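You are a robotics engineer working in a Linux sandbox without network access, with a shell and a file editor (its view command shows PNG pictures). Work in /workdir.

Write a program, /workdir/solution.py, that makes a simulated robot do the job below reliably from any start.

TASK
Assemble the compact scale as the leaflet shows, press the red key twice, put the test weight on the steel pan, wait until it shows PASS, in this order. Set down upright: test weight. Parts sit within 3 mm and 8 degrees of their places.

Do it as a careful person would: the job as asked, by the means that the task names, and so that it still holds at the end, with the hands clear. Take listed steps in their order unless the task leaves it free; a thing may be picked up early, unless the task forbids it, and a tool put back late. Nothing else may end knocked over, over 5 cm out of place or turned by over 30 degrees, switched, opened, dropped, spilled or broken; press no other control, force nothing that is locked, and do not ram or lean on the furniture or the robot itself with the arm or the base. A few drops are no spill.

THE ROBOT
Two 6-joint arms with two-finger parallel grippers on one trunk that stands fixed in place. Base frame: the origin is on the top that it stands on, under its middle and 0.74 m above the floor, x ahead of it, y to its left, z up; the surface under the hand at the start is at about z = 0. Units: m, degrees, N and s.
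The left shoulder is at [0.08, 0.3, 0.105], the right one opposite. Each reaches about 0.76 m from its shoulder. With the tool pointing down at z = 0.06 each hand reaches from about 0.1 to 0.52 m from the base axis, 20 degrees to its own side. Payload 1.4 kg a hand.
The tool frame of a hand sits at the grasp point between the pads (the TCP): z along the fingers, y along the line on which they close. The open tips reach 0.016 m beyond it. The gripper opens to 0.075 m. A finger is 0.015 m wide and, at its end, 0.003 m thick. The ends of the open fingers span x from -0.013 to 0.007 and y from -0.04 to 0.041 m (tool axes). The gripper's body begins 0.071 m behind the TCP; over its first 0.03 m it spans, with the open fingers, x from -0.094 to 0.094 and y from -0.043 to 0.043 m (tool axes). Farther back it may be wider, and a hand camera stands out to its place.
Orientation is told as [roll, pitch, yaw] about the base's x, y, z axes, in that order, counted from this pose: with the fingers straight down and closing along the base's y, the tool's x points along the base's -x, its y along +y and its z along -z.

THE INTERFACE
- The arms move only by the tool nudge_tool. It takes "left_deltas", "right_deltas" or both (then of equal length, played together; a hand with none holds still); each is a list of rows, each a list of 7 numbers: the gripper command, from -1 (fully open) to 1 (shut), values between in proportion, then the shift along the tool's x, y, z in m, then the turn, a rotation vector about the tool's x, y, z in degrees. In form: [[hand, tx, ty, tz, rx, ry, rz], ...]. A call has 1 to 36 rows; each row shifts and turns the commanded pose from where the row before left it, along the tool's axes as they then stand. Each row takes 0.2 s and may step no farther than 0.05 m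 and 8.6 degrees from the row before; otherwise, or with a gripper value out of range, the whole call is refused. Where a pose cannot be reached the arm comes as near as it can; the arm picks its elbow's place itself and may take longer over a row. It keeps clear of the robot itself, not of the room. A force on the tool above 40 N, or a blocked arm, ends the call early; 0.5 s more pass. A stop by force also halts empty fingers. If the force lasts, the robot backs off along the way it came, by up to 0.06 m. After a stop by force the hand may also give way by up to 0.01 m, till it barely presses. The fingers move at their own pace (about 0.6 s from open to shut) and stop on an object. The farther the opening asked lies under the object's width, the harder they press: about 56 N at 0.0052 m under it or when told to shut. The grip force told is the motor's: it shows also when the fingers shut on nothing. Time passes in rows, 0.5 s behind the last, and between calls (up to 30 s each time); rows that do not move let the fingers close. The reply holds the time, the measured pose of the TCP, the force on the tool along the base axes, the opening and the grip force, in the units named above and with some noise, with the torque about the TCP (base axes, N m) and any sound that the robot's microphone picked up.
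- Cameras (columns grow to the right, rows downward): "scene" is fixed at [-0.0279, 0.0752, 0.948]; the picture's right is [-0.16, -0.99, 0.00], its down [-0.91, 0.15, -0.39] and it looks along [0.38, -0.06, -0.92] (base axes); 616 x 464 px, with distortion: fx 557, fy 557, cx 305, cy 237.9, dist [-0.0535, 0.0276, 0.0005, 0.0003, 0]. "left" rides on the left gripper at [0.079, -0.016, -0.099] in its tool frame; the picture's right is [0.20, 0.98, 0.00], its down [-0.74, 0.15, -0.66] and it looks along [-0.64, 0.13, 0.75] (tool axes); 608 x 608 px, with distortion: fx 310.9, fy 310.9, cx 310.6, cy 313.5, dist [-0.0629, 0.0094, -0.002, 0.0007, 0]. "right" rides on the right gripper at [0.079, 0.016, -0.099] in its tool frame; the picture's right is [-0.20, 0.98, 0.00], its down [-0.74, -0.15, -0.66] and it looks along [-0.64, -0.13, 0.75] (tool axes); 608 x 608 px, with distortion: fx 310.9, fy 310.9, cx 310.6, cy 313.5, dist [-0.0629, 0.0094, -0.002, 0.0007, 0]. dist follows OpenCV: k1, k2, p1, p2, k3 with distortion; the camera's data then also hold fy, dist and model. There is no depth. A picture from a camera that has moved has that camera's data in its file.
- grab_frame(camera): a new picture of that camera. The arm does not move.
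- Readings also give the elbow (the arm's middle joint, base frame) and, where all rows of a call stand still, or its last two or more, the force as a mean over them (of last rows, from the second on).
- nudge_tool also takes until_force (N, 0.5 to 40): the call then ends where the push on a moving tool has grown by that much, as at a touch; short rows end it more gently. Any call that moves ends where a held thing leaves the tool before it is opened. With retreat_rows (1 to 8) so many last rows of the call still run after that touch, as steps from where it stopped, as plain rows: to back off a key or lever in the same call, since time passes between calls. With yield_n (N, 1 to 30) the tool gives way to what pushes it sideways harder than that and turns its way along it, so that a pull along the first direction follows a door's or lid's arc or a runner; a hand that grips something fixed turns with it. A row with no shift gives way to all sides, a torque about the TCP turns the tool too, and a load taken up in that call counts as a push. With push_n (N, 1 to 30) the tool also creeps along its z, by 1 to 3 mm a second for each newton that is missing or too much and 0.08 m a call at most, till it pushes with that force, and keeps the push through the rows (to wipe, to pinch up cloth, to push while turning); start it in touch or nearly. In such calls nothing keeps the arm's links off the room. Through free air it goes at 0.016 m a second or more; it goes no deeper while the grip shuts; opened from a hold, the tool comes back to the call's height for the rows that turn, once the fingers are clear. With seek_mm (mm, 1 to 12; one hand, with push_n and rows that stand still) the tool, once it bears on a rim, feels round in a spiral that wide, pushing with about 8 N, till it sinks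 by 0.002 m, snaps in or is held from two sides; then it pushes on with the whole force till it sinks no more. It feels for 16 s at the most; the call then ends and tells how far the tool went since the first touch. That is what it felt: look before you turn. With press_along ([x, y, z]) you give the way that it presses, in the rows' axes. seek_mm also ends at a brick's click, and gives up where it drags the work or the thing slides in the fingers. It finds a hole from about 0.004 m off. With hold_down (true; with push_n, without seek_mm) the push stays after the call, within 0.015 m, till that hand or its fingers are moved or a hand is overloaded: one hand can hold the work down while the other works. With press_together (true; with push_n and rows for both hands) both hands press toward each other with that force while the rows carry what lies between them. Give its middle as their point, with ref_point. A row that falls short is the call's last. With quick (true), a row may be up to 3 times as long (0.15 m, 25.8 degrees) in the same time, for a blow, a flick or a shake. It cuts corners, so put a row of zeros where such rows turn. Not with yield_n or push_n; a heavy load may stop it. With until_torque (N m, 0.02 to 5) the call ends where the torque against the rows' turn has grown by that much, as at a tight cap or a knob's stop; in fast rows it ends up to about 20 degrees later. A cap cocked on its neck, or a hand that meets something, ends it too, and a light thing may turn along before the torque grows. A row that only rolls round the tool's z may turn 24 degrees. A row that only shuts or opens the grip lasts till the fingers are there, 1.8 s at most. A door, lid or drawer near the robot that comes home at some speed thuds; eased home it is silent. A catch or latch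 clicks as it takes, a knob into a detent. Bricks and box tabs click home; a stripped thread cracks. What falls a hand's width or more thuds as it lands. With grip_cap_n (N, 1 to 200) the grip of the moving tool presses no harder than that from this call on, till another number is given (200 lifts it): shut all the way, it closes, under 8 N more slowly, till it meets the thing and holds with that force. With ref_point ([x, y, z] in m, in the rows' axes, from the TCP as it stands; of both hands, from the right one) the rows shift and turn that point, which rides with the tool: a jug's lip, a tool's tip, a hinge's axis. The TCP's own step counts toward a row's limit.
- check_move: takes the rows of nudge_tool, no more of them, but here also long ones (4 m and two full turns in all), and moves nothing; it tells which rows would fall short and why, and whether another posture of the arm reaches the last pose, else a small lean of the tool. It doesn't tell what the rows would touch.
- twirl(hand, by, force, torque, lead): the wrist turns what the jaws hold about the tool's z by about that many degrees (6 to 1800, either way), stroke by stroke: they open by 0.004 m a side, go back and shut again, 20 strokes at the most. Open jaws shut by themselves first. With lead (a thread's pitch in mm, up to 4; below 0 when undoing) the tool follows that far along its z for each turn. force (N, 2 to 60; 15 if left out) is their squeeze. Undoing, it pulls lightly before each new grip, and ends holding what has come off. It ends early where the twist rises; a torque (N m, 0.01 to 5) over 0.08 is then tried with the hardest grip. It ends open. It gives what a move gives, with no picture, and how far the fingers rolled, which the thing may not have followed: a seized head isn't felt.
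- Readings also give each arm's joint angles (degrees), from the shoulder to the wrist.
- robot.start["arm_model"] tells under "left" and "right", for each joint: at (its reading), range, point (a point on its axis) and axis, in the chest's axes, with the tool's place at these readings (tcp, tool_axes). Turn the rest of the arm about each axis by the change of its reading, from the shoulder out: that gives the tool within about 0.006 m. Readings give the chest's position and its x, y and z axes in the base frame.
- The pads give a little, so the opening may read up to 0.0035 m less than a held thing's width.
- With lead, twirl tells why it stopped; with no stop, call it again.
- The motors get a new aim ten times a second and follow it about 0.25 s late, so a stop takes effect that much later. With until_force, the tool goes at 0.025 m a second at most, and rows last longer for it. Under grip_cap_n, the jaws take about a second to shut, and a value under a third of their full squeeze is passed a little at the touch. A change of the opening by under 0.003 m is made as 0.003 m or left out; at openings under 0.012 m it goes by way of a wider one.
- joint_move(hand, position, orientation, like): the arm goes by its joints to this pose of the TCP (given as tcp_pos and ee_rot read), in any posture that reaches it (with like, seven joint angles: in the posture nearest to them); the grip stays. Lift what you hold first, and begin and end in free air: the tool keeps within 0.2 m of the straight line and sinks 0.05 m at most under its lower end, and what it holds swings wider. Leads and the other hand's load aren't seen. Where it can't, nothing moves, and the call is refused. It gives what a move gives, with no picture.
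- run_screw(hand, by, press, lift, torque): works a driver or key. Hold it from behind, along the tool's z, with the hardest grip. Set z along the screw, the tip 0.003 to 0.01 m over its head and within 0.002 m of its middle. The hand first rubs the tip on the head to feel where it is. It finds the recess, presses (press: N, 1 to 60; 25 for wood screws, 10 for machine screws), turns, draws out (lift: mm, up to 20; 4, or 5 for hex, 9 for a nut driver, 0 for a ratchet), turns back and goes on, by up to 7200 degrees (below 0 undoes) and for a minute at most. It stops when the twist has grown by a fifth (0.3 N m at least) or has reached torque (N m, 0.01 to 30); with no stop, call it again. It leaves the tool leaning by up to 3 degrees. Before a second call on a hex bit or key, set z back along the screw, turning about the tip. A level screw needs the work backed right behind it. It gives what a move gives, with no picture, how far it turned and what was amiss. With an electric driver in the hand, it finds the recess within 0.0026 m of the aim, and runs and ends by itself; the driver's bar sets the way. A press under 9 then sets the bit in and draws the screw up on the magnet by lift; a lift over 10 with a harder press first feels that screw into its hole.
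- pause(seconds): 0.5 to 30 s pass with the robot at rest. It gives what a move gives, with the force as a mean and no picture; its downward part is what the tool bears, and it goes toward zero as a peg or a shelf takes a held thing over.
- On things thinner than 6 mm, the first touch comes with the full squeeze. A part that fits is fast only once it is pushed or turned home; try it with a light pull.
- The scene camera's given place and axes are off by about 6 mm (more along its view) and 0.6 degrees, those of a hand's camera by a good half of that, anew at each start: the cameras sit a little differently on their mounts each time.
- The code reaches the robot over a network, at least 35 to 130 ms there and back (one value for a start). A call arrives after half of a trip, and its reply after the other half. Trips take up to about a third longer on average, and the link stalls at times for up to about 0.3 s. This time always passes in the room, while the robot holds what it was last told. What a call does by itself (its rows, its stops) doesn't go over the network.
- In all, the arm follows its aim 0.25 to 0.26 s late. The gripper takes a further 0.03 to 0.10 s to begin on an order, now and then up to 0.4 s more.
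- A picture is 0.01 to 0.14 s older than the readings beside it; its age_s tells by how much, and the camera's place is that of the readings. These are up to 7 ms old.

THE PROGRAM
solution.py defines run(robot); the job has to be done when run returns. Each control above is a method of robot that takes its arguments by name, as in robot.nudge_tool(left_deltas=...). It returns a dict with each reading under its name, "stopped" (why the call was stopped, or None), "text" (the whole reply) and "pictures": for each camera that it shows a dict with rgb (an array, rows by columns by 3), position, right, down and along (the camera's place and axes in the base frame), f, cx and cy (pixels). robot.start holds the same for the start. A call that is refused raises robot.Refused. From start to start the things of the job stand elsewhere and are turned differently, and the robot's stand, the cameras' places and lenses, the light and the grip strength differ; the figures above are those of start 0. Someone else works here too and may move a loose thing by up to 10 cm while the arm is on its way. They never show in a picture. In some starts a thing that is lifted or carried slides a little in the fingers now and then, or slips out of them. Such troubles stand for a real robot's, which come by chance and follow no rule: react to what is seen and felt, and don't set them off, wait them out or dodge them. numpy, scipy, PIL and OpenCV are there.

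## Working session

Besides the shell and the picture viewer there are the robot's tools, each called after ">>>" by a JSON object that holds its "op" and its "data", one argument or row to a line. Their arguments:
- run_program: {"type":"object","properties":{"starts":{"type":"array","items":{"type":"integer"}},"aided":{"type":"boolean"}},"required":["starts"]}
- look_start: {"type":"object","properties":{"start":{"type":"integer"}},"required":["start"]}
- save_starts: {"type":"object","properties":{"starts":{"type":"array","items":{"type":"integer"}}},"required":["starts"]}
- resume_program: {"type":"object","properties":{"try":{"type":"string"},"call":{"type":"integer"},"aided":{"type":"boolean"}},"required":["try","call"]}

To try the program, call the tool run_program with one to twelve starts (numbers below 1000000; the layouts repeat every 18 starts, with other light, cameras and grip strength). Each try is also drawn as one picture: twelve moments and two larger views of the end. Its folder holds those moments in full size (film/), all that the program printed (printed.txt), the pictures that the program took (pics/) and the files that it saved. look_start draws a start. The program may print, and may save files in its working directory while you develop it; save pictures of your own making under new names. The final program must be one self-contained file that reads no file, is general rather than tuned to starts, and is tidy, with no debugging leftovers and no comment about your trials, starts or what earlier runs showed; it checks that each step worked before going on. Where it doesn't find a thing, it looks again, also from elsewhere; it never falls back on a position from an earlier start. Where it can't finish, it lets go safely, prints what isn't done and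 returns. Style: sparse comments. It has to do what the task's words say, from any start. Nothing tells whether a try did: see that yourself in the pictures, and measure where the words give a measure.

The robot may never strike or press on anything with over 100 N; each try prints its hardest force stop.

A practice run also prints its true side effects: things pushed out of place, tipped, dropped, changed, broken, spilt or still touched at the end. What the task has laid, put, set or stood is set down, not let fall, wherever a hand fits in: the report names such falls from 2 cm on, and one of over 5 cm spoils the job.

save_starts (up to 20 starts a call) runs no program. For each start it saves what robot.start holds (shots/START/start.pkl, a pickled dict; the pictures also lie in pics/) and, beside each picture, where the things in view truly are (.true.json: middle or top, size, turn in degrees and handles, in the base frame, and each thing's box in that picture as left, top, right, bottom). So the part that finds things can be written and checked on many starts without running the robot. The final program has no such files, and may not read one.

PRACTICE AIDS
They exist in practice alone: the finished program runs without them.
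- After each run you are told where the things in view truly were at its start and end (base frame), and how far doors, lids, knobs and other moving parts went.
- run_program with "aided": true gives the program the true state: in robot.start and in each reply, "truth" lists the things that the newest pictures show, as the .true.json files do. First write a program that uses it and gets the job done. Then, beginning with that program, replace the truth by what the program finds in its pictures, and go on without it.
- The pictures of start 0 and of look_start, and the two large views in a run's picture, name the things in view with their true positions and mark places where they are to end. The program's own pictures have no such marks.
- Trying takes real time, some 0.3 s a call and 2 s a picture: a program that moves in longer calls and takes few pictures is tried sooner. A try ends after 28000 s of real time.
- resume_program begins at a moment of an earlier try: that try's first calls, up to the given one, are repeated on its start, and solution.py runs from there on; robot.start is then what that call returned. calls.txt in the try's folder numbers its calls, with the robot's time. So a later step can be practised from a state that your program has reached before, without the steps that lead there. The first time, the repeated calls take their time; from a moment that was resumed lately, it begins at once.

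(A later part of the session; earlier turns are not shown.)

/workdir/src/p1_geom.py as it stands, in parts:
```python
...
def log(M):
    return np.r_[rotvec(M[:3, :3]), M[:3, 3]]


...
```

```bash
cd /workdir && ls runs/041_start64 runs/041_start64/* | head -60; cat dev/e_level.py; cat dev/dbg.py
```

```text
runs/041_start64/calls.txt
runs/041_start64/film.png
runs/041_start64/log.pkl
runs/041_start64/log.txt
runs/041_start64/printed.txt
runs/041_start64/solution.py

runs/041_start64:
calls.txt
film
film.png
log.pkl
log.txt
pics
printed.txt
solution.py

runs/041_start64/film:
00_0s.png
01_16s.png
02_28s.png
03_47s.png
04_65s.png
05_79s.png
06_91s.png
07_131s.png
08_147s.png
09_177s.png
10_201s.png
11_216s.png

runs/041_start64/pics:
000_left.json
000_left.png
000_right.json
000_right.png
000_scene.json
000_scene.png
004_left.json
004_left.png
008_left.json
008_left.png
012_left.json
012_left.png
016_left.json
016_left.png
019_left.json
019_left.png
023_left.json
023_left.png
026_left.json
026_left.png
030_left.json
030_left.png
033_left.json
033_left.png
037_left.json
037_left.png
043_right.json
043_right.png
# ---- level only, fine force steps
_FIRM = FIRM
_tamp = Job.tamp
def _tamp2(self, part, seat):
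    global FIRM
    FIRM = (4, 6, 8, 9, 10, 11, 12, 14, 16, 19, 23, 27)
    try: return _tamp(self, part, seat)
    finally: FIRM = _FIRM
Job.tamp = _tamp2
def _run(robot):
    job = _STATE["job"] = Job(robot)
    job.survey()
    job.install(ASSEMBLY[3])
    job.seated(job.arms[0], job.fitted[0], ASSEMBLY[3])
    job.clear_away()
# ---- dev hooks (prepended in debug builds)
import pickle as _pk, time as _time
UNITS = np.array([DEG] * 3 + [MM] * 3)
_LOG = open('log.txt', 'w'); _V = []; _T0 = _time.time(); _TRUTH = {}; _STATE = dict(calls=0, t=0.0, S=None)
def _f(a):
    if isinstance(a, (np.ndarray, list, tuple)):
        try: return '[' + ' '.join('%.1f' % x if abs(x) > 1 or True else '%.2f' % x for x in np.ravel(a)) + ']'
        except Exception: return str(a)
    if isinstance(a, (float, np.floating)): return '%.2f' % a
    return str(a)
def note(*a):
    _LOG.write('c%d v%d %s\n' % (_STATE['calls'], len(_V) - 1, ' '.join(map(_f, a)))); _LOG.flush()
def _eat(r):
    if not isinstance(r, dict): return
    _STATE['t'] = r.get('t', _STATE['t'])
    tr = [t for t in r.get('truth') or [] if 'centre' in t]
    if tr: _STATE['truth'] = tr
    for t in tr:
        _TRUTH.setdefault(t['name'], {}); 
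        if t['name'] == 'compact scale' and _STATE['S'] is None: _STATE['S'] = np.array(t['centre']) * [1, 1, 0]
    for n in {t['name'] for t in tr}: _TRUTH[n] = [t for t in tr if t['name'] == n] + [t for t in _TRUTH[n] if n == 'penlight battery'][:4]
class Spy:
    def __init__(self, robot):
        self.r = robot; self.start = robot.start; self.Refused = robot.Refused; _eat(robot.start)
    def __getattr__(self, name):
        def call(**k):
            r = getattr(self.r, name)(**k); _STATE['calls'] += 1; _eat(r)
            if r.get('stopped') or any('out of reach' in q for q in r): note('!!', name, r.get('stopped'), [(q, r[q]) for q in r if 'out of reach' in q])
            if name in ('nudge_tool', 'pause'):
                odd = [l for l in r['text'].splitlines() if not l.startswith(('t:', 'left_', 'right_', 'chest ', 'left joints allow', 'right joints allow', 'truth'))]
                odd = [l for l in odd if not l.startswith('stops so far')]
                if odd and not odd[0].startswith('heard: snap') and not odd[0].startswith('heard: click'): note('SAYS', [l[:150] for l in odd[:3]], [q for q in r if not q.startswith(('left', 'right', 'chest')) and q not in ('stopped', 'text', 't', 'pictures', 'truth')])
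            return r
        return call
def versus(job, part):
    ts = [t for n, l in _TRUTH.items() if n.endswith(part.kind.name) for t in l]
    if not ts or _STATE['S'] is None: return ''
    t = min(ts, key=lambda t: norm(t['centre'] - _STATE['S'] - part.middle))
    return 'err' + _f((part.middle - t['centre'] + _STATE['S']) / MM) + ' tilt %s' % t['tilt']
def keep(view, job):
    d = {a: b for a, b in view.__dict__.items() if a not in ('arm', 'image', 'covered')}
    d.update(side=view.arm.side, camera=view.arm.camera, png=cv2.imencode('.png', view.image.astype(np.uint8))[1], cov=cv2.imencode('.png', view.covered)[1],
             truth=_STATE.get('truth'), call=_STATE['calls'], parts=[(p.kind.name, p.pose) for p in job.loose + job.fitted], width=view.arm.width, errors=view.arm.errors)
    _V.append(d)
def mark(view, part):
    _V[-1]['mark'] = (part.kind.name, part.pose); _V[-1]['taken'] = part.taken
def dump(job):
    _pk.dump(dict(V=_V, S=_STATE['S'], base=job.arms[0].foot @ shift(-job.arms[0].chain.points[0])), open('log.pkl', 'wb'))
    print('calls', _STATE['calls'], 'views', len(_V), 't', _STATE['t'], 'real', round(_time.time() - _T0))
_run = run
def run(robot):
    try: _run(Spy(robot))
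    finally: dump(_STATE['job'])
```

```bash
cd /workdir && grep -l snap runs/041*/calls.txt; sed -n 84,125p runs/041_start64/calls.txt | cut -c1-260; cat runs/041_start64/printed.txt; grep -h "level" runs/0[34]*/log.txt | head -0; for d in runs/0*; do awk -v d=$d '/PLAN bubble/{f=1} /DONE bubble/{f=0} f && /snap/{print d": "$0}' $d/log.txt 2>/dev/null; done | cut -c1-200
```

```text
84 150.5 s nudge_tool
85 152.3 s nudge_tool
86 152.4 s grab_frame
87 154.4 s nudge_tool
88 154.5 s grab_frame
89 155.7 s nudge_tool
90 156.9 s nudge_tool
91 158.1 s nudge_tool
92 158.2 s grab_frame
93 159.4 s nudge_tool
94 161.2 s nudge_tool
95 161.4 s check_move
96 163.1 s nudge_tool
97 163.2 s grab_frame
98 163.5 s check_move
99 167.9 s nudge_tool
100 168.0 s grab_frame
101 168.8 s check_move
102 171.8 s nudge_tool
103 171.9 s grab_frame
104 173.8 s nudge_tool
105 175.1 s nudge_tool
106 176.3 s nudge_tool
107 177.3 s nudge_tool
108 178.4 s nudge_tool
109 179.4 s nudge_tool
110 180.4 s nudge_tool
111 181.4 s nudge_tool
112 182.5 s nudge_tool
113 183.5 s nudge_tool
114 184.5 s nudge_tool
115 185.7 s nudge_tool
116 186.9 s nudge_tool
117 188.1 s nudge_tool
118 190.8 s nudge_tool
119 192.6 s nudge_tool
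120 192.8 s check_move
121 194.8 s nudge_tool
122 194.9 s grab_frame
123 195.3 s check_move
124 200.9 s nudge_tool
125 201.0 s grab_frame
calls 133 views 35 t 215.5 real 306
runs/016_start2: c417 v91 SAYS ['heard: snap'] ['heard']
runs/026_start12: c196 v50 push 9 [0.8 1.5 -1.4] [0.4 0.2 0.0] [-1.8 1.6 6.9] snap
runs/028_start16: c313 v85 push 9 [0.6 0.4 -2.0] [0.1 -1.5 0.0] [1.2 -0.8 9.0] snap
runs/039_start57: c217 v55 push 9 [1.6 0.5 -2.1] [0.2 -1.3 0.0] [-1.6 1.5 8.0] snap
runs/039_start64: c190 v48 push 9 [0.8 1.0 -1.5] [0.5 -0.4 -0.0] [2.1 -1.0 9.4] snap
```

```bash
cd /workdir && cat start0/pics/000_scene.true.json 2>/dev/null | head -5; ls start0/pics shots | head -40; ls dev v
```

```text
shots:
0
1
10
11
12
13
14
15
16
17
2
3
4
48
5
53
6
7
8
9

start0/pics:
000_left.json
000_left.png
000_right.json
000_right.png
000_scene.json
000_scene.png
dev:
__pycache__
a_desc.py
a_self.py
a_settle.py
an1.py
an2.py
an3.py
an4.py
an5.py
ba0.pkl
c1.py
c2.py
cal.pkl
cam.py
cover.py
crop.py
d1.py
d2.py
d3.py
dbg.py
dsp.py
dv.py
e_band.py
e_desc.py
e_drop.py
e_level.py
e_seal.py
e_seal2.py
e_self.py
e_settle.py
e_wait.py
e_walk.py
e_why.py
ed.py
ex.py
ex2.py
f1.py
f2.py
f3.py
f4.py
fit.py
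g1.py
g2.py
g3.py
g4.py
g5.py
g6.py
k1.py
k2.py
k3.py
k4.py
k5.py
k6.py
kin.py
l1.py
l2.py
land.py
lay.py
lg.sh
load.py
mont.py
mv.py
pba.py
pl.py
pl2.py
q1.py
q2.py
q3.py
q4.py
rs.py
rs1.py
rs2.py
rs3.py
rs4.py
rs5.py
s1.py
s2.py
s3.py
s4.py
s5.py
s6.py
s7.py
scale_ba.py
sv.pkl
sv.py
t1.py
z1.py
z2.py
z3.py
z4.py
z5.py

v:
a.png
b.png
leaf0.png
m0.png
m1.png
m2.png
m_battery.png
m_cover.png
m_guard.png
m_level.png
m_pan.png
m_seal.png
m_support.png
m_weight.png
p_cover.png
p_level.png
p_support.png
p_weight.png
```

```bash
cd /workdir && cat > dev/lv.py <<'E'
import pickle,sys,glob,numpy as np
for d in sys.argv[1:]:
    try: L=pickle.load(open(d+'/log.pkl','rb'))
    except Exception as e: print(d,e); continue
    last=None; out=[]
    for i,v in enumerate(L['V']):
        t=[t for t in v['truth'] or [] if 'level' in t['name']]
        s=[t for t in v['truth'] or [] if t['name']=='compact scale']
        if t and s:
            c=(np.array(t[0]['centre'])-np.array(s[0]['centre']))*1e3
            k=(tuple(np.round(c,1)),t[0]['tilt'])
            if k!=last and abs(c[0]+22)<5 and abs(c[1]+42)<5: out.append('v%d %s %s'%(i,np.round(c,1),t[0]['tilt']))
            last=k
    print(d, ' | '.join(out))
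print(t, s)
E
python3 dev/lv.py runs/039* runs/041* runs/026_start12 runs/028_start16
```

```text
runs/039_start55 v60 [-23. -42.  10.] 1 | v61 [-23. -43.   5.] 1 | v62 [-22. -42.   2.] 1 | v63 [-22. -42.   2.] 0
runs/039_start57 v53 [-23. -40.  11.] 1 | v54 [-24. -42.  11.] 2 | v55 [-23. -43.   5.] 2 | v56 [-22. -42.   1.] 0
runs/039_start62 v52 [-22. -42.  10.] 1 | v53 [-22. -42.   2.] 1 | v55 [-22. -42.   2.] 0 | v86 [-21. -42.   2.] 0
runs/039_start63 v48 [-22. -43.  12.] 1 | v49 [-22. -42.   3.] 1 | v50 [-22. -42.   2.] 1 | v51 [-22. -42.   2.] 0
runs/039_start64 v47 [-22. -42.  11.] 0 | v48 [-22. -42.   5.] 1 | v49 [-21. -42.   5.] 5
runs/039_start65 v48 [-20. -43.  11.] 1 | v49 [-22. -43.  12.] 1 | v50 [-22. -43.   2.] 1 | v52 [-22. -43.   2.] 0 | v92 [-22. -42.   2.] 0
runs/039_start66 v46 [-23. -41.  12.] 1 | v47 [-22. -43.   5.] 1 | v48 [-22. -42.   2.] 1 | v49 [-22. -42.   2.] 0
runs/039_start67 v47 [-23. -41.  11.] 1 | v48 [-22. -42.   5.] 2 | v49 [-22. -42.   3.] 2 | v50 [-22. -42.   2.] 0
runs/039_start68 v53 [-22. -42.  12.] 1 | v54 [-22. -42.   3.] 1 | v55 [-22. -42.   2.] 1 | v56 [-22. -42.   2.] 0 | v154 [-22. -41.   2.] 0
runs/039_start69 v50 [-22. -41.  13.] 1 | v51 [-21. -41.   3.] 0 | v52 [-22. -41.   2.] 1 | v53 [-22. -41.   2.] 0 | v62 [-22. -42.   2.] 0 | v71 [-22. -41.   2.] 0 | v92 [-22. -42.   2.] 0 | v128 [-22. -41.   2.] 0
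runs/039_start70 v52 [-24. -42.   9.] 0 | v53 [-21. -41.  12.] 1 | v54 [-22. -42.   2.] 1 | v55 [-22. -42.   2.] 2 | v56 [-22. -42.   2.] 0
runs/039_start71 v52 [-23. -42.  12.] 1 | v53 [-22. -42.   2.] 1 | v55 [-22. -42.   2.] 0
runs/041_start59 v31 [-22. -41.  11.] 1 | v32 [-22. -42.   2.] 2 | v34 [-22. -42.   2.] 0
runs/041_start62 v25 [-21. -42.  10.] 0 | v26 [-22. -42.   2.] 1 | v27 [-22. -42.   2.] 2 | v28 [-22. -42.   2.] 0
runs/041_start64 v25 [-23. -43.  11.] 1 | v26 [-23. -44.   6.] 2 | v27 [-22. -42.   2.] 2 | v28 [-22. -42.   2.] 0
runs/041_start65 v25 [-22. -42.  14.] 1 | v26 [-22. -43.   5.] 2 | v27 [-22. -42.   2.] 2 | v28 [-22. -42.   2.] 0
runs/041_start68 v25 [-24. -43.  11.] 1 | v26 [-23. -41.  12.] 2 | v27 [-22. -41.   4.] 2 | v28 [-22. -42.   2.] 2 | v29 [-22. -42.   2.] 0
runs/041_start69 v26 [-23. -42.  12.] 2 | v27 [-22. -42.   2.] 2 | v29 [-22. -42.   2.] 0
runs/026_start12 v48 [-23. -41.  10.] 1 | v49 [-22. -42.  10.] 2 | v50 [-21. -42.   4.] 2 | v51 [-22. -42.   1.] 0
runs/028_start16 v83 [-24. -43.  11.] 0 | v84 [-21. -42.  12.] 1 | v85 [-22. -42.   2.] 1 | v86 [-22. -42.   1.] 0
[{'name': 'bubble level', 'centre': [0.296, -0.04, 0.031], 'size': [0.016, 0.016, 0.015], 'yaw': -98.0, 'tilt': 0, 'foot_top_z': [0.023, 0.038]}] [{'name': 'compact scale', 'centre': [0.318, 0.002, 0.03], 'size': [0.114, 0.206, 0.041], 'yaw': -90.0, 'tilt': 0, 'foot_top_z': [0.009, 0.05]}]
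```

View /workdir/start0/pics/000_scene.png

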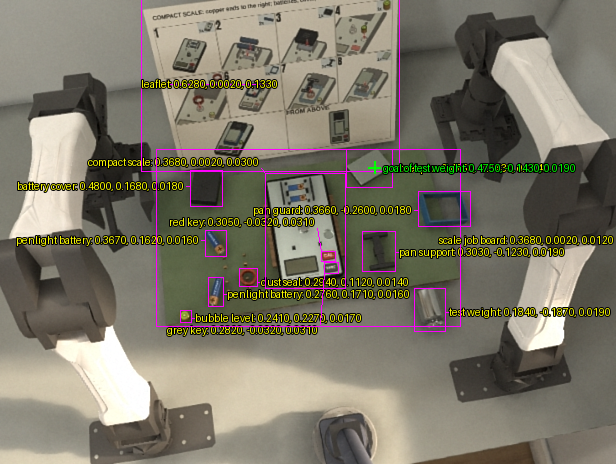

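View /workdir/v/leaf0.png

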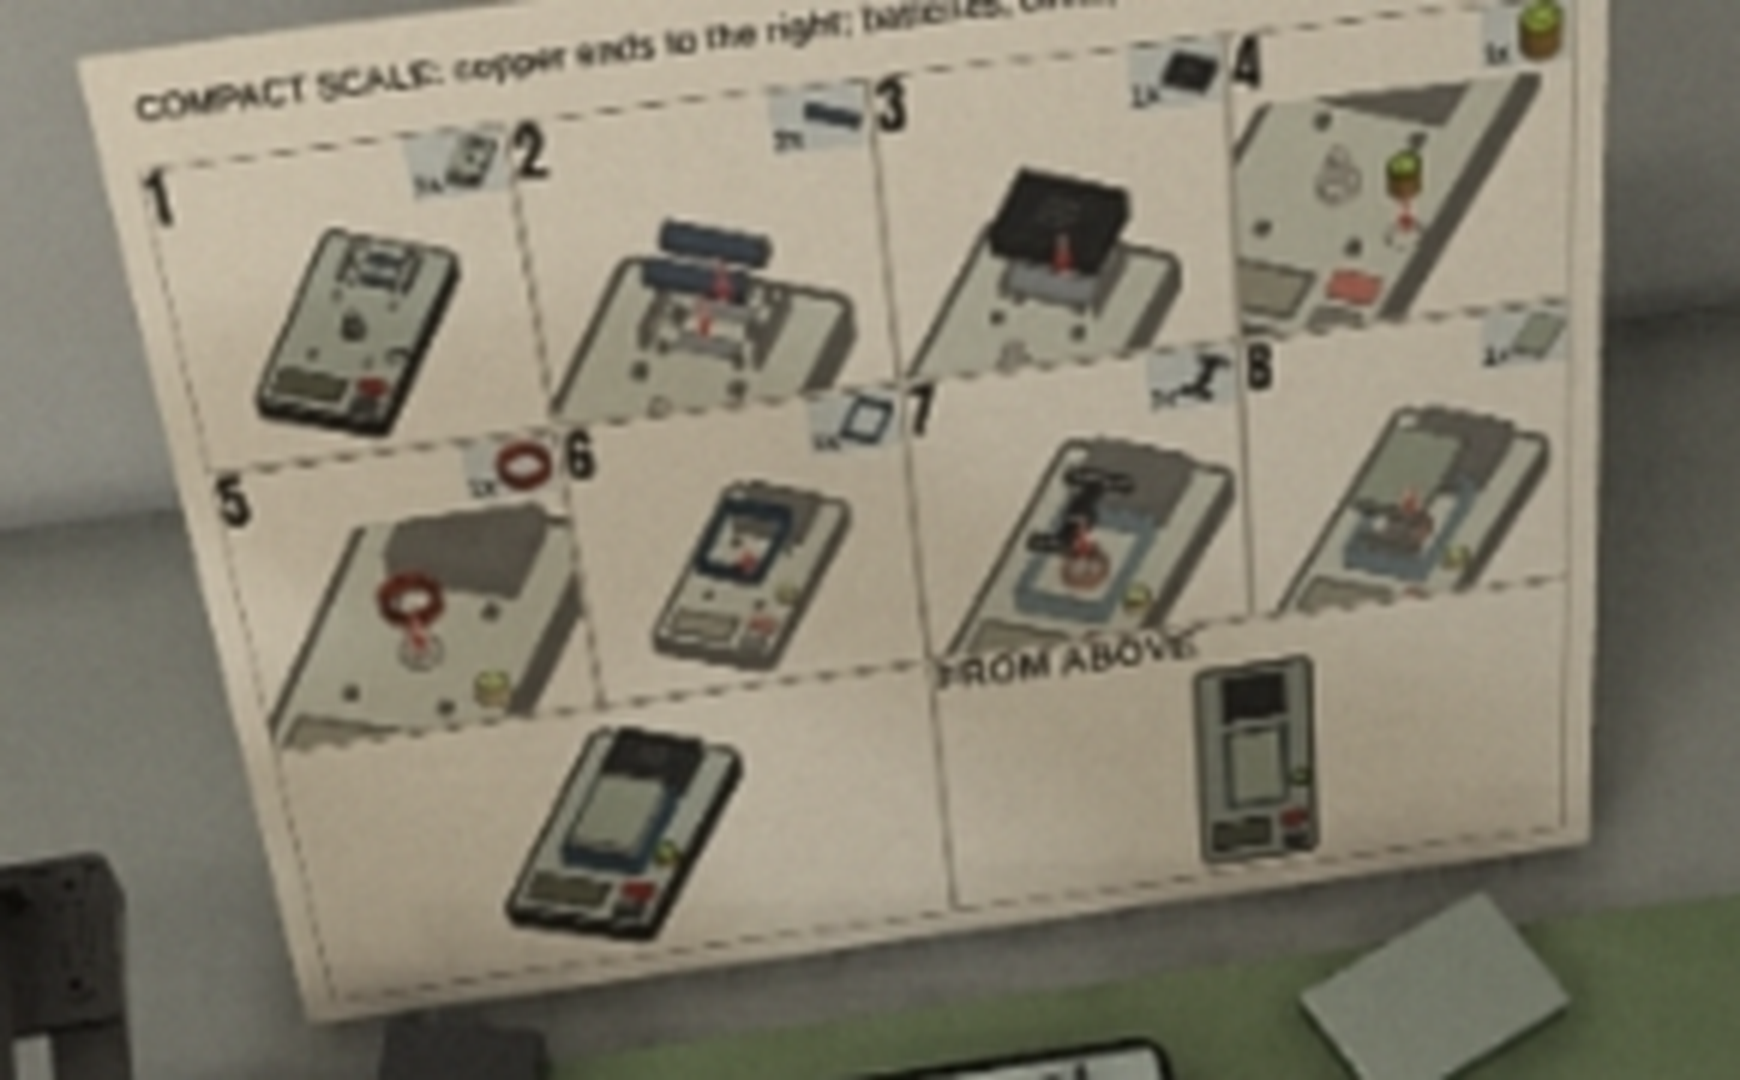

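```bash
cd /workdir && cat > dev/lv.py <<'E'
import pickle,sys,glob,numpy as np
for d in sys.argv[1:]:
    try: L=pickle.load(open(d+'/log.pkl','rb'))
    except Exception as e: continue
    last=None; out=[]; first=None
    for i,v in enumerate(L['V']):
        t=[t for t in v['truth'] or [] if 'level' in t['name']]
        s=[t for t in v['truth'] or [] if t['name']=='compact scale']
        if t and first is None: first=t[0]['yaw']
        if t and s:
            c=(np.array(t[0]['centre'])-np.array(s[0]['centre']))*1e3
            if abs(c[0]+22)<5 and abs(c[1]+42)<5 and c[2]<3: out.append((t[0]['yaw'],round(c[2]),t[0]['foot_top_z']))
    if out: print(d[5:], first, out[0], out[-1])
E
python3 dev/lv.py runs/02[4-9]* runs/03* runs/041*
```

```text
024_start1 -180.0 (169.0, 2, [0.024, 0.04]) (169.0, 2, [0.024, 0.039])
024_start5 -88.0 (-155.0, 2, [0.025, 0.04]) (-155.0, 2, [0.024, 0.039])
025_start10 -71.0 (-76.0, 2, [0.024, 0.04]) (-82.0, 2, [0.024, 0.039])
025_start4 -161.0 (-146.0, 2, [0.024, 0.04]) (-146.0, 2, [0.024, 0.039])
025_start7 -23.0 (169.0, 2, [0.024, 0.04]) (169.0, 2, [0.024, 0.039])
025_start8 150.0 (178.0, 2, [0.024, 0.04]) (173.0, 2, [0.024, 0.039])
026_start11 -55.0 (153.0, 2, [0.024, 0.039]) (154.0, 2, [0.024, 0.039])
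026_start12 178.0 (-153.0, 1, [0.023, 0.038]) (-153.0, 1, [0.023, 0.038])
026_start13 -29.0 (3.0, 2, [0.024, 0.04]) (3.0, 2, [0.024, 0.039])
026_start14 88.0 (88.0, 2, [0.024, 0.04]) (89.0, 2, [0.024, 0.039])
026_start2 -81.0 (-20.0, 2, [0.024, 0.04]) (-19.0, 2, [0.024, 0.039])
026_start9 172.0 (142.0, 2, [0.024, 0.039]) (133.0, 2, [0.024, 0.039])
028_start12 178.0 (-120.0, 2, [0.024, 0.04]) (-127.0, 2, [0.024, 0.039])
028_start16 174.0 (-98.0, 2, [0.024, 0.039]) (-98.0, 1, [0.023, 0.038])
028_start17 13.0 (-43.0, 2, [0.024, 0.039]) (-43.0, 2, [0.024, 0.039])
029_start1 -180.0 (-12.0, 2, [0.024, 0.04]) (-12.0, 2, [0.024, 0.039])
029_start10 -71.0 (-59.0, 2, [0.024, 0.04]) (-59.0, 2, [0.024, 0.039])
029_start21 95.0 (64.0, 2, [0.024, 0.04]) (64.0, 2, [0.024, 0.039])
029_start23 -88.0 (56.0, 2, [0.024, 0.04]) (55.0, 2, [0.024, 0.039])
029_start4 -161.0 (-160.0, 2, [0.024, 0.039]) (-160.0, 2, [0.024, 0.039])
029_start6 -88.0 (-164.0, 2, [0.025, 0.04]) (-165.0, 2, [0.024, 0.039])
029_start8 150.0 (178.0, 2, [0.024, 0.039]) (172.0, 2, [0.024, 0.039])
029_start9 172.0 (128.0, 2, [0.024, 0.039]) (128.0, 2, [0.024, 0.039])
031_start18 112.0 (-52.0, 2, [0.024, 0.04]) (-52.0, 2, [0.024, 0.039])
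031_start20 -81.0 (-20.0, 2, [0.024, 0.04]) (-19.0, 2, [0.024, 0.039])
031_start25 -23.0 (-99.0, 2, [0.024, 0.04]) (-99.0, 2, [0.024, 0.039])
031_start29 -55.0 (-99.0, 2, [0.025, 0.04]) (-98.0, 2, [0.024, 0.039])
031_start30 178.0 (149.0, 2, [0.024, 0.04]) (149.0, 2, [0.024, 0.039])
031_start31 -29.0 (90.0, 2, [0.024, 0.04]) (90.0, 2, [0.024, 0.039])
031_start32 88.0 (79.0, 2, [0.024, 0.04]) (78.0, 2, [0.024, 0.039])
031_start34 174.0 (-96.0, 2, [0.024, 0.04]) (-96.0, 2, [0.024, 0.039])
031_start35 13.0 (-46.0, 2, [0.024, 0.04]) (-46.0, 2, [0.024, 0.039])
031_start6 -88.0 (-162.0, 2, [0.024, 0.04]) (-162.0, 2, [0.024, 0.039])
032_start36 112.0 (-151.0, 2, [0.024, 0.04]) (-147.0, 2, [0.024, 0.039])
032_start37 -180.0 (117.0, 2, [0.024, 0.04]) (117.0, 2, [0.024, 0.039])
032_start38 -81.0 (-20.0, 2, [0.024, 0.04]) (-20.0, 2, [0.024, 0.039])
032_start40 -161.0 (133.0, 2, [0.024, 0.039]) (133.0, 2, [0.024, 0.039])
032_start41 -88.0 (-172.0, 1, [0.023, 0.039]) (-172.0, 1, [0.023, 0.038])
033_start42 -88.0 (62.0, 2, [0.024, 0.04]) (64.0, 2, [0.024, 0.039])
033_start43 -23.0 (-99.0, 2, [0.024, 0.039]) (-99.0, 2, [0.024, 0.039])
033_start44 150.0 (178.0, 2, [0.024, 0.04]) (177.0, 2, [0.024, 0.039])
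033_start45 172.0 (114.0, 2, [0.024, 0.04]) (114.0, 2, [0.024, 0.039])
033_start46 -71.0 (-84.0, 2, [0.024, 0.039]) (-84.0, 2, [0.024, 0.039])
033_start47 -55.0 (-114.0, 2, [0.024, 0.039]) (-114.0, 2, [0.024, 0.039])
033_start48 178.0 (-152.0, 2, [0.024, 0.039]) (-152.0, 2, [0.024, 0.039])
033_start49 -29.0 (-11.0, 2, [0.024, 0.04]) (-11.0, 2, [0.024, 0.039])
033_start50 88.0 (103.0, 1, [0.023, 0.039]) (103.0, 1, [0.023, 0.038])
033_start52 174.0 (-93.0, 2, [0.024, 0.04]) (-93.0, 2, [0.024, 0.039])
033_start53 13.0 (-46.0, 2, [0.024, 0.04]) (-46.0, 2, [0.024, 0.039])
038_start48 178.0 (119.0, 2, [0.024, 0.04]) (119.0, 2, [0.024, 0.039])
038_start51 -163.0 (119.0, 2, [0.024, 0.039]) (119.0, 2, [0.024, 0.039])
038_start53 13.0 (-47.0, 2, [0.024, 0.039]) (-47.0, 2, [0.024, 0.039])
038_start54 112.0 (-50.0, 2, [0.024, 0.039]) (-49.0, 2, [0.024, 0.039])
038_start55 -180.0 (-28.0, 2, [0.024, 0.04]) (-7.0, 2, [0.024, 0.039])
038_start56 -81.0 (-22.0, 2, [0.024, 0.04]) (-22.0, 2, [0.024, 0.039])
038_start58 -161.0 (-179.0, 1, [0.023, 0.039]) (-179.0, 1, [0.023, 0.038])
038_start59 -88.0 (117.0, 2, [0.024, 0.04]) (118.0, 2, [0.024, 0.039])
038_start60 -88.0 (64.0, 2, [0.024, 0.039]) (64.0, 2, [0.024, 0.039])
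038_start61 -23.0 (160.0, 2, [0.024, 0.04]) (160.0, 2, [0.024, 0.039])
038_start8 150.0 (164.0, 2, [0.024, 0.039]) (162.0, 2, [0.024, 0.039])
039_start55 -180.0 (151.0, 2, [0.024, 0.04]) (148.0, 2, [0.024, 0.039])
039_start57 95.0 (143.0, 1, [0.023, 0.038]) (143.0, 1, [0.023, 0.038])
039_start62 150.0 (180.0, 2, [0.024, 0.04]) (180.0, 2, [0.024, 0.039])
039_start63 172.0 (143.0, 2, [0.024, 0.039]) (143.0, 2, [0.024, 0.039])
039_start65 -55.0 (-98.0, 2, [0.024, 0.04]) (-98.0, 2, [0.024, 0.039])
039_start66 178.0 (-96.0, 2, [0.024, 0.04]) (-96.0, 2, [0.024, 0.039])
039_start67 -29.0 (-26.0, 2, [0.024, 0.039]) (-26.0, 2, [0.024, 0.039])
039_start68 88.0 (44.0, 2, [0.024, 0.04]) (44.0, 2, [0.024, 0.039])
039_start69 -163.0 (25.0, 2, [0.025, 0.04]) (25.0, 2, [0.024, 0.039])
039_start70 174.0 (-102.0, 2, [0.024, 0.039]) (-102.0, 2, [0.024, 0.039])
039_start71 13.0 (-50.0, 2, [0.024, 0.039]) (-50.0, 2, [0.024, 0.039])
041_start59 -88.0 (71.0, 2, [0.024, 0.04]) (74.0, 2, [0.024, 0.039])
041_start62 150.0 (165.0, 2, [0.024, 0.04]) (165.0, 2, [0.024, 0.039])
041_start64 -71.0 (-74.0, 2, [0.025, 0.04]) (-74.0, 2, [0.024, 0.039])
041_start65 -55.0 (-110.0, 2, [0.024, 0.04]) (-107.0, 2, [0.024, 0.039])
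041_start68 88.0 (76.0, 2, [0.024, 0.04]) (77.0, 2, [0.024, 0.039])
041_start69 -163.0 (142.0, 2, [0.024, 0.04]) (145.0, 2, [0.024, 0.039])
```

```bash
cd /workdir && for d in 032_start41 033_start50 038_start58 039_start57 026_start12 028_start16 039_start62 039_start63; do echo == $d; awk '/PLAN bubble/{f=1} /DONE bubble/{f=0} f' runs/$d/log.txt | grep -v "align\|hover" | cut -c1-200; done
```

```text
== 032_start41
c231 v62 PLAN bubble level left 6.52 True 16.00 14.00 [12.2 107.8 29.5] [0.5 0.0 -0.8]
c238 v63 down [-0.4 -0.1 0.1 0.6 0.6 0.2]
c240 v63 shut 14.50 16.00 34.30
c243 v65 held True 0.82 0.87 26 [-0.0 0.1 -0.0 0.1 -0.1 0.2] 14.50 err[-1.5 0.3 1.2] tilt 90
c246 v66 held True 0.95 1.00 30 [-0.0 0.7 -0.0 0.3 -0.2 -0.1] 14.50 err[0.5 -0.2 1.5] tilt 22
c249 v66 aside [10.0 104.0 12.0]
c257 v68 inspect bubble level 0.86 119 [0.7 0.8 0.0] err[-0.3 -0.2 -0.5] tilt 0
c257 v68 PLAN bubble level left 0.38 False 16.00 14.00 [-23.2 -42.0 47.9] [0.1 -0.0 -1.0]
c264 v69 down [-0.1 -0.1 0.2 0.1 -0.0 -0.2]
c266 v69 shut 14.50 16.00 34.30
c269 v71 held True 0.94 0.62 20 [-0.0 -0.1 -0.0 -0.0 -0.1 -0.1] 14.50 err[0.9 -0.2 0.1] tilt 0
c271 v71 !! INDUCED bubble level [-25.9 -37.0 48.2]
c272 v71 ASTRAY the bubble level has slipped from the hand
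c304 v81 found pan guard 0.89 err[0.3 -0.3 0.7] tilt 0
c304 v81 found dust seal 0.88 err[-0.4 0.2 -0.0] tilt 23
c304 v81 found pan support 0.78 err[-0.2 -0.3 1.4] tilt 0
c304 v81 found steel pan 0.95 err[0.3 -0.6 -0.9] tilt 0
c304 v81 found test weight 0.55 err[1.2 0.7 -5.5] tilt 0
c304 v81 flat bubble level 0.25 err[-132.1 280.1 -24.8] tilt 90
c316 v85 search [-22.0 -40.8 30.0] 4
c316 v85 found bubble level 0.91 err[0.0 -0.1 0.0] tilt 90
c324 v87 inspect steel pan 0.85 178 [-0.4 -0.7 1.1] err[-0.2 -1.3 0.2] tilt 0
c324 v87 inspect test weight 0.66 62 [-3.4 -2.9 1.9] err[-2.2 -2.2 -3.6] tilt 0
c324 v87 inspect bubble level 0.90 75 [-0.3 -1.0 0.2] err[-0.3 -1.1 1.0] tilt 90
c324 v87 PLAN bubble level right 6.61 True 16.00 14.00 [-0.5 -108.5 30.4] [0.0 0.6 -0.8]
c333 v88 down [-0.2 -0.1 -0.0 1.0 1.0 0.6]
c335 v88 shut 14.70 16.00 34.00
c338 v90   wide 0.30 0.06
c338 v90 held True 0.64 0.30 11 [-0.1 0.0 -0.1 -0.2 -0.4 -0.2] 14.70 err[-0.9 -3.4 0.1] tilt 89
c341 v91   wide 0.30 0.31
c341 v91 held True 0.84 0.30 11 [0.0 0.1 0.0 0.1 0.1 0.2] 14.50 err[-0.6 -0.6 1.2] tilt 153
c344 v91 aside [-2.0 -106.0 12.0]
c352 v93 inspect pan support 0.81 259 [-0.6 -0.4 -0.8] err[-0.8 -0.6 0.6] tilt 0
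c352 v93 inspect steel pan 0.94 232 [-0.6 -0.4 1.4] err[-0.3 -1.0 0.5] tilt 0
c352 v93 inspect test weight 0.52 87 [-2.9 -1.6 0.9] err[-1.8 -0.9 -4.6] tilt 0
c352 v93 inspect bubble level 0.50 69 [1.5 -2.5 0.1] err[-0.5 -0.5 -0.4] tilt 180
c352 v93 PLAN bubble level right 0.12 False 16.00 14.00 [-19.8 -42.0 47.8] [-0.1 -0.0 -1.0]
c359 v94 down [0.1 0.2 -0.1 0.2 -0.3 -1.3]
c361 v94 shut 14.50 16.00 34.40
c364 v96   wide 0.37 0.23
c364 v96 held True 0.90 0.37 14 [-0.0 -0.2 0.0 -0.0 0.0 -0.3] 14.50 err[-0.4 -1.1 -0.5] tilt 180
c368 v97   wide 0.37 0.30
c368 v97 held True 0.90 0.37 14 [0.1 -0.3 0.0 -0.0 -0.2 -0.7] 14.50 err[-0.0 -0.5 -0.7] tilt 179
c368 v97 off [-0.0 0.5 -0.2] [-0.3 -0.2 0.0]
c370 v98   wide 0.33 0.32
c370 v98 held True 0.90 0.33 13 [0.0 -0.3 0.0 -0.1 -0.1 0.0] 14.50 err[-0.6 0.0 -0.5] tilt 179
c370 v98 within 6.50 [-0.6 1.0 3.5] [-0.0 0.1 0.0] [1.2 0.1 2.3] 
c371 v98 push 4 [0.2 -0.9 -1.2] [-0.7 0.2 0.0] [-4.8 -3.7 1.3] 
c372 v98 push 9 [1.6 -0.6 -2.4] [-0.7 -0.1 0.0] [-1.0 -0.1 9.0] 
c374 v99 held True 0.91 0.53 19 [0.0 -0.0 0.0 -0.0 -0.1 1.1] 14.50 err[-0.3 0.1 1.2] tilt 179
c374 v99 within 4.00 [0.7 0.1 0.2] [-0.5 -0.1 0.0] [-0.9 -1.2 1.7] 
c382 v101 SEATED bubble level 0.37 [0.2 -0.3 -0.9] [0.5 2.1 0.0] 0.37 [0.3 -0.2 -1.1] err[-0.8 -0.3 0.1] tilt 180
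c382 v101 ASTRAY the bubble level is not in its place
c416 v111 found pan guard 0.90 err[0.2 -0.5 0.4] tilt 0
c416 v111 found dust seal 0.86 err[-0.4 0.3 -0.1] tilt 23
c416 v111 found pan support 0.80 err[-0.3 -0.4 1.0] tilt 0
c416 v111 found steel pan 0.96 err[0.2 -0.6 -1.0] tilt 0
c416 v111 found test weight 0.60 err[0.6 0.0 0.8] tilt 0
c416 v111 flat bubble level 0.25 err[-109.7 -12.5 -13.6] tilt 180
c428 v115 search [-22.0 -42.0 30.0] 4
c440 v119 search [-130.7 -54.5 30.0] 4
c440 v119 found bubble level 0.44 err[-0.5 -0.8 0.9] tilt 180
c470 v127 flat bubble level 0.24 err[-102.5 294.7 -16.3] tilt 180
c484 v131 search [-60.0 -0.0 30.0] 4
c496 v135 search [-123.5 252.7 30.0] 4
c496 v135 found bubble level 0.54 err[-1.0 0.7 2.1] tilt 180
c533 v143 flat bubble level 0.29 err[-109.7 294.5 -17.0] tilt 180
c547 v147 search [60.0 0.0 30.0] 4
c559 v151 search [-130.7 252.5 30.0] 4
c559 v151 found bubble level 0.42 err[-0.6 1.9 5.0] tilt 180
== 033_start50
c202 v50 PLAN bubble level right 0.13 False 16.00 14.00 [-21.5 -42.0 48.0] [-0.0 0.0 -1.0]
c209 v51 down [-0.1 -0.1 -0.1 0.1 0.5 -0.7]
c211 v51 shut 14.40 16.00 30.40
c214 v53 held True 0.88 0.76 28 [0.1 -0.3 0.0 0.0 0.1 -0.1] 14.40 err[0.1 -0.4 0.2] tilt 0
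c218 v54 held True 0.95 0.95 35 [0.2 -1.0 -0.0 -0.1 -0.1 -0.1] 14.40 err[-0.1 0.2 0.5] tilt 0
c218 v54 off [-1.1 0.2 -0.0] [0.0 1.3 -0.0]
c220 v55 held True 0.96 0.86 32 [0.1 -0.3 -0.0 -0.0 -0.0 -0.0] 14.40 err[-0.2 -0.3 0.1] tilt 2
c220 v55 within 6.50 [-0.2 0.7 3.1] [-0.0 -0.8 0.0] [4.4 2.7 1.6] 
c221 v55 push 4 [-0.4 0.6 2.5] [-0.0 -0.7 0.0] [0.8 0.9 3.4] 
c222 v55 push 9 [0.3 -0.3 -1.7] [-0.4 -0.7 0.0] [2.3 0.9 7.6] 
c224 v56   wide 0.45 0.45
c224 v56 held True 0.96 0.45 17 [0.0 0.2 -0.0 0.0 0.1 0.0] 14.40 err[0.3 -0.0 0.3] tilt 1
c224 v56 within 4.00 [0.3 -0.0 -0.7] [-0.4 -1.1 0.0] [-1.0 0.2 1.7] 
c232 v58 SEATED bubble level 0.66 [-0.1 0.0 -0.5] [0.9 0.6 0.0] 0.67 [-0.1 0.0 -0.6] err[-0.1 0.0 0.5] tilt 0
== 038_start58
c234 v61 PLAN bubble level left 0.76 False 16.00 14.00 [-23.2 -42.0 47.9] [0.1 0.0 -1.0]
c241 v62 down [-0.1 0.1 0.2 -0.2 0.3 0.3]
c243 v62 shut 14.50 16.00 39.90
c246 v64 held True 0.95 0.75 24 [-0.1 -0.3 0.0 -0.0 -0.1 -0.1] 14.50 err[0.8 0.1 0.4] tilt 0
c250 v65 held True 0.98 0.72 23 [0.0 -0.8 0.0 -0.1 -0.2 -0.2] 14.50 err[0.0 -0.3 -0.0] tilt 1
c250 v65 off [-1.0 0.7 -2.5] [0.6 1.1 0.0]
c252 v66 held True 0.99 0.75 24 [0.0 -0.2 0.0 -0.0 -0.2 -0.1] 14.50 err[0.7 -0.7 0.3] tilt 1
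c252 v66 within 6.50 [-0.3 -0.7 3.3] [0.2 -0.6 -0.0] [0.5 -0.3 2.0] 
c253 v66 push 4 [-0.4 -0.2 2.3] [0.4 -0.5 -0.0] [0.8 0.5 2.8] 
c254 v66 push 9 [-0.0 0.9 -2.9] [0.9 -0.5 -0.0] [-3.4 3.7 6.1] 
c256 v67 held True 0.99 0.53 17 [-0.1 0.3 0.0 0.0 0.1 0.1] 14.50 err[0.8 -1.1 0.2] tilt 1
c256 v67 within 4.00 [0.8 -0.1 -0.8] [0.8 -1.0 -0.0] [0.0 -1.9 3.4] 
c264 v69 SEATED bubble level 0.71 [-0.3 0.2 -0.3] [0.6 1.6 0.0] 0.70 [-0.3 0.2 -0.3] err[-0.3 -0.8 0.7] tilt 0
== 039_start57
c194 v49 PLAN bubble level left 0.13 False 16.00 14.00 [-21.5 -42.0 48.0] [-0.0 0.0 -1.0]
c201 v50 down [0.2 0.0 -0.1 0.6 -0.5 0.0]
c203 v50 shut 14.60 16.00 40.10
c206 v52 held True 0.91 1.00 32 [-0.0 -0.4 0.0 -0.0 0.1 -0.0] 14.60 err[0.1 0.2 0.0] tilt 1
c210 v53 held True 0.97 1.00 32 [-0.0 -0.8 -0.0 -0.1 0.1 -0.1] 14.60 err[1.0 0.1 -0.2] tilt 1
c210 v53 off [0.0 2.1 -0.7] [0.4 0.7 -0.0]
c213 v54 held True 0.97 0.97 31 [-0.0 -0.9 -0.0 -0.1 0.0 -0.1] 14.60 err[0.8 0.2 -0.0] tilt 2
c213 v54 off [-1.2 0.2 -0.5] [0.2 0.1 -0.0]
c215 v55 held True 0.98 0.94 30 [0.0 -0.2 -0.0 0.0 0.0 0.1] 14.60 err[1.1 0.7 -0.3] tilt 2
c215 v55 within 6.50 [0.1 -0.3 2.7] [-0.1 -1.0 0.0] [0.0 0.1 0.5] 
c216 v55 push 4 [0.9 0.7 -0.4] [0.2 -1.2 0.0] [1.5 -1.7 7.1] 
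c217 v55 push 9 [1.6 0.5 -2.1] [0.2 -1.3 0.0] [-1.6 1.5 8.0] snap
c226 v57 SEATED bubble level 0.72 [-0.1 -0.1 -0.1] [-0.4 0.3 0.0] 0.72 [-0.1 -0.1 -0.2] err[-0.1 -0.1 0.9] tilt 0
== 026_start12
c172 v44 PLAN bubble level left 0.25 False 0.02 [-22.0 -42.0 24.5] [-0.0 0.0 -1.0]
c179 v45 down [-0.1 0.1 0.2 -0.1 0.3 -1.3]
c180 v45 shut 14.60 16.00 32.30
c183 v47 held True 0.85 1.00 34 [-0.0 -0.2 0.0 0.1 0.0 -0.1] 14.60 err[-0.1 0.1 0.5] tilt 0
c187 v48 held True 0.99 0.97 32 [-0.1 -0.5 0.0 0.1 0.0 0.0] 14.60 err[-0.6 -0.5 0.8] tilt 1
c187 v48 off [-1.6 0.5 -0.7] [0.7 0.5 -0.0]
c192 v49 held True 0.99 0.97 32 [-0.0 -0.3 0.0 0.1 -0.0 0.1] 14.60 err[0.1 -0.3 1.1] tilt 2
c192 v49 off [0.1 -0.3 -0.4] [-0.1 -0.3 0.0]
c194 v50 held True 0.99 1.00 33 [-0.1 -0.2 0.0 0.1 0.0 0.2] 14.60 err[-0.7 0.1 1.6] tilt 2
c194 v50 within 6.50 [0.3 0.1 3.6] [-0.1 -0.1 -0.0] [0.4 -3.5 2.1] 
c195 v50 push 4 [0.6 1.0 2.9] [-0.0 0.0 -0.0] [-1.0 1.1 1.8] 
c196 v50 push 9 [0.8 1.5 -1.4] [0.4 0.2 0.0] [-1.8 1.6 6.9] snap
== 028_start16
c291 v79 PLAN bubble level left 0.13 False 16.00 14.00 [-21.5 -42.0 48.0] [0.0 -0.0 -1.0]
c298 v80 down [-0.3 -0.1 -0.1 -0.4 1.0 0.6]
c299 v80 shut 14.60 16.00 38.30
c302 v82 held True 0.88 1.00 35 [0.0 -0.4 -0.0 -0.0 -0.0 -0.0] 14.60 err[-0.5 0.7 0.9] tilt 0
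c306 v83 held True 0.97 0.97 34 [-0.0 -1.1 -0.0 -0.1 -0.1 -0.4] 14.60 err[-0.1 0.2 0.9] tilt 0
c306 v83 off [-2.1 -0.8 0.4] [0.2 1.1 -0.0]
c309 v84 held True 0.97 0.97 34 [-0.0 -0.9 -0.0 -0.1 -0.2 -0.4] 14.60 err[-0.3 -0.2 0.7] tilt 1
c309 v84 off [0.7 -0.2 1.2] [-0.2 -0.2 -0.0]
c311 v85 held True 0.97 0.65 22 [-0.0 0.3 -0.0 0.0 -0.1 -0.0] 14.60 err[0.5 -0.2 0.5] tilt 1
c311 v85 within 6.50 [0.5 -0.2 0.5] [-0.2 -1.5 0.0] [1.3 -0.3 2.3] 
c312 v85 push 4 [0.8 0.2 0.1] [-0.1 -1.5 0.0] [1.4 0.2 5.7] 
c313 v85 push 9 [0.6 0.4 -2.0] [0.1 -1.5 0.0] [1.2 -0.8 9.0] snap
== 039_start62
c188 v48 PLAN bubble level left 0.38 False 16.00 14.00 [-23.2 -42.0 47.9] [0.1 -0.1 -1.0]
c197 v49 down [0.1 -0.0 0.0 0.1 0.1 -0.2]
c199 v49 shut 14.60 16.00 36.60
c202 v51 held True 0.87 0.89 31 [0.0 -0.1 -0.0 0.0 0.1 -0.1] 14.60 err[-0.2 1.1 -0.1] tilt 0
c208 v52 held True 0.94 0.76 28 [0.0 -0.6 -0.0 -0.1 -0.1 -0.2] 14.60 err[-0.4 0.6 1.3] tilt 1
c208 v52 off [-0.4 0.6 -0.2] [0.3 0.7 0.0]
c210 v53 held True 0.94 0.54 20 [-0.0 0.4 0.0 0.0 0.1 0.1] 14.60 err[0.3 -0.2 1.2] tilt 1
c210 v53 within 6.50 [0.3 -0.2 1.2] [-0.1 -1.0 -0.0] [1.1 -0.8 -0.9] 
c211 v53 push 4 [0.2 0.4 0.1] [0.2 -0.9 -0.0] [-2.4 4.5 3.6] 
c212 v53 push 9 [0.2 0.6 -0.9] [0.3 -0.9 0.0] [-0.2 1.3 10.4] 
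c214 v54 held True 0.94 0.54 21 [-0.1 0.5 0.0 0.0 0.2 0.1] 14.60 err[0.3 -0.2 1.0] tilt 1
c214 v54 within 4.00 [0.3 -0.2 1.0] [0.0 -1.0 -0.0] [-0.2 1.2 2.7] 
c222 v56 SEATED bubble level 0.72 [0.6 -0.1 0.9] [-0.2 -1.0 0.0] 0.72 [0.6 -0.1 1.0] err[0.6 -0.1 0.9] tilt 0
== 039_start63
c172 v44 PLAN bubble level right 0.13 False 16.00 14.00 [-22.4 -41.6 48.0] [0.0 -0.0 -1.0]
c181 v45 down [0.0 -0.1 -0.2 -0.5 0.7 -0.0]
c183 v45 shut 14.70 16.00 35.50
c186 v47 held True 0.97 0.77 30 [0.1 0.1 0.0 0.0 -0.0 0.3] 14.70 err[0.4 0.8 0.7] tilt 1
c194 v48 held True 0.93 0.97 37 [0.0 -0.7 -0.0 -0.1 0.0 -0.1] 14.70 err[0.4 -0.3 0.4] tilt 1
c194 v48 off [0.4 -1.3 0.9] [-0.5 -0.7 -0.0]
c196 v49 held True 0.90 0.68 26 [0.1 -0.1 0.0 -0.0 -0.0 -0.3] 14.70 err[-0.5 -0.0 0.2] tilt 1
c196 v49 within 6.50 [-0.5 -0.0 1.2] [0.3 0.3 0.0] [0.0 -0.1 0.9] 
c197 v49 push 4 [-1.1 0.2 -0.9] [0.3 0.5 0.0] [-1.4 -1.4 5.6] 
c198 v49 push 9 [-1.5 0.3 -1.6] [0.3 0.7 0.0] [-0.4 -0.4 9.3] 
c200 v50 held True 0.91 0.58 22 [0.1 -0.1 0.0 -0.0 0.0 -0.4] 14.70 err[-0.3 0.1 0.1] tilt 1
c200 v50 within 4.00 [-0.3 0.1 0.1] [0.2 0.4 0.0] [-0.9 -1.5 0.9] 
c208 v52 SEATED bubble level 0.76 [0.1 0.2 0.5] [0.2 0.1 0.0] 0.76 [0.0 0.2 0.6] err[0.1 0.2 0.5] tilt 0
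```

```bash
cd /workdir && cat > solution.py <<'E'
import numpy as np
def show(r, robot):
    print({k: r[k] for k in r if k in ('left_tcp_pos','right_tcp_pos','left_ft_force','right_ft_force','heard','stopped')})
    for cam in ('right','left'):
        f = robot.grab_frame(camera=cam)
        for t in f['truth']:
            if 'level' in t['name'] or t['name']=='compact scale': print('   ', cam, t)
def run(robot):
    r = robot.start
    side = 'left' if r['left_tcp_pos'][2] < r['right_tcp_pos'][2] else 'right'
    print(side)
    show(r, robot)
    for f in (8, 14, 20, 25, 30):
        r = robot.nudge_tool(**{side+'_deltas': [[1,0,0,0,0,0,0]]*8}, push_n=f)
        print(f, r['text'][-400:])
        show(r, robot)
E
```

```text
(no output)
```

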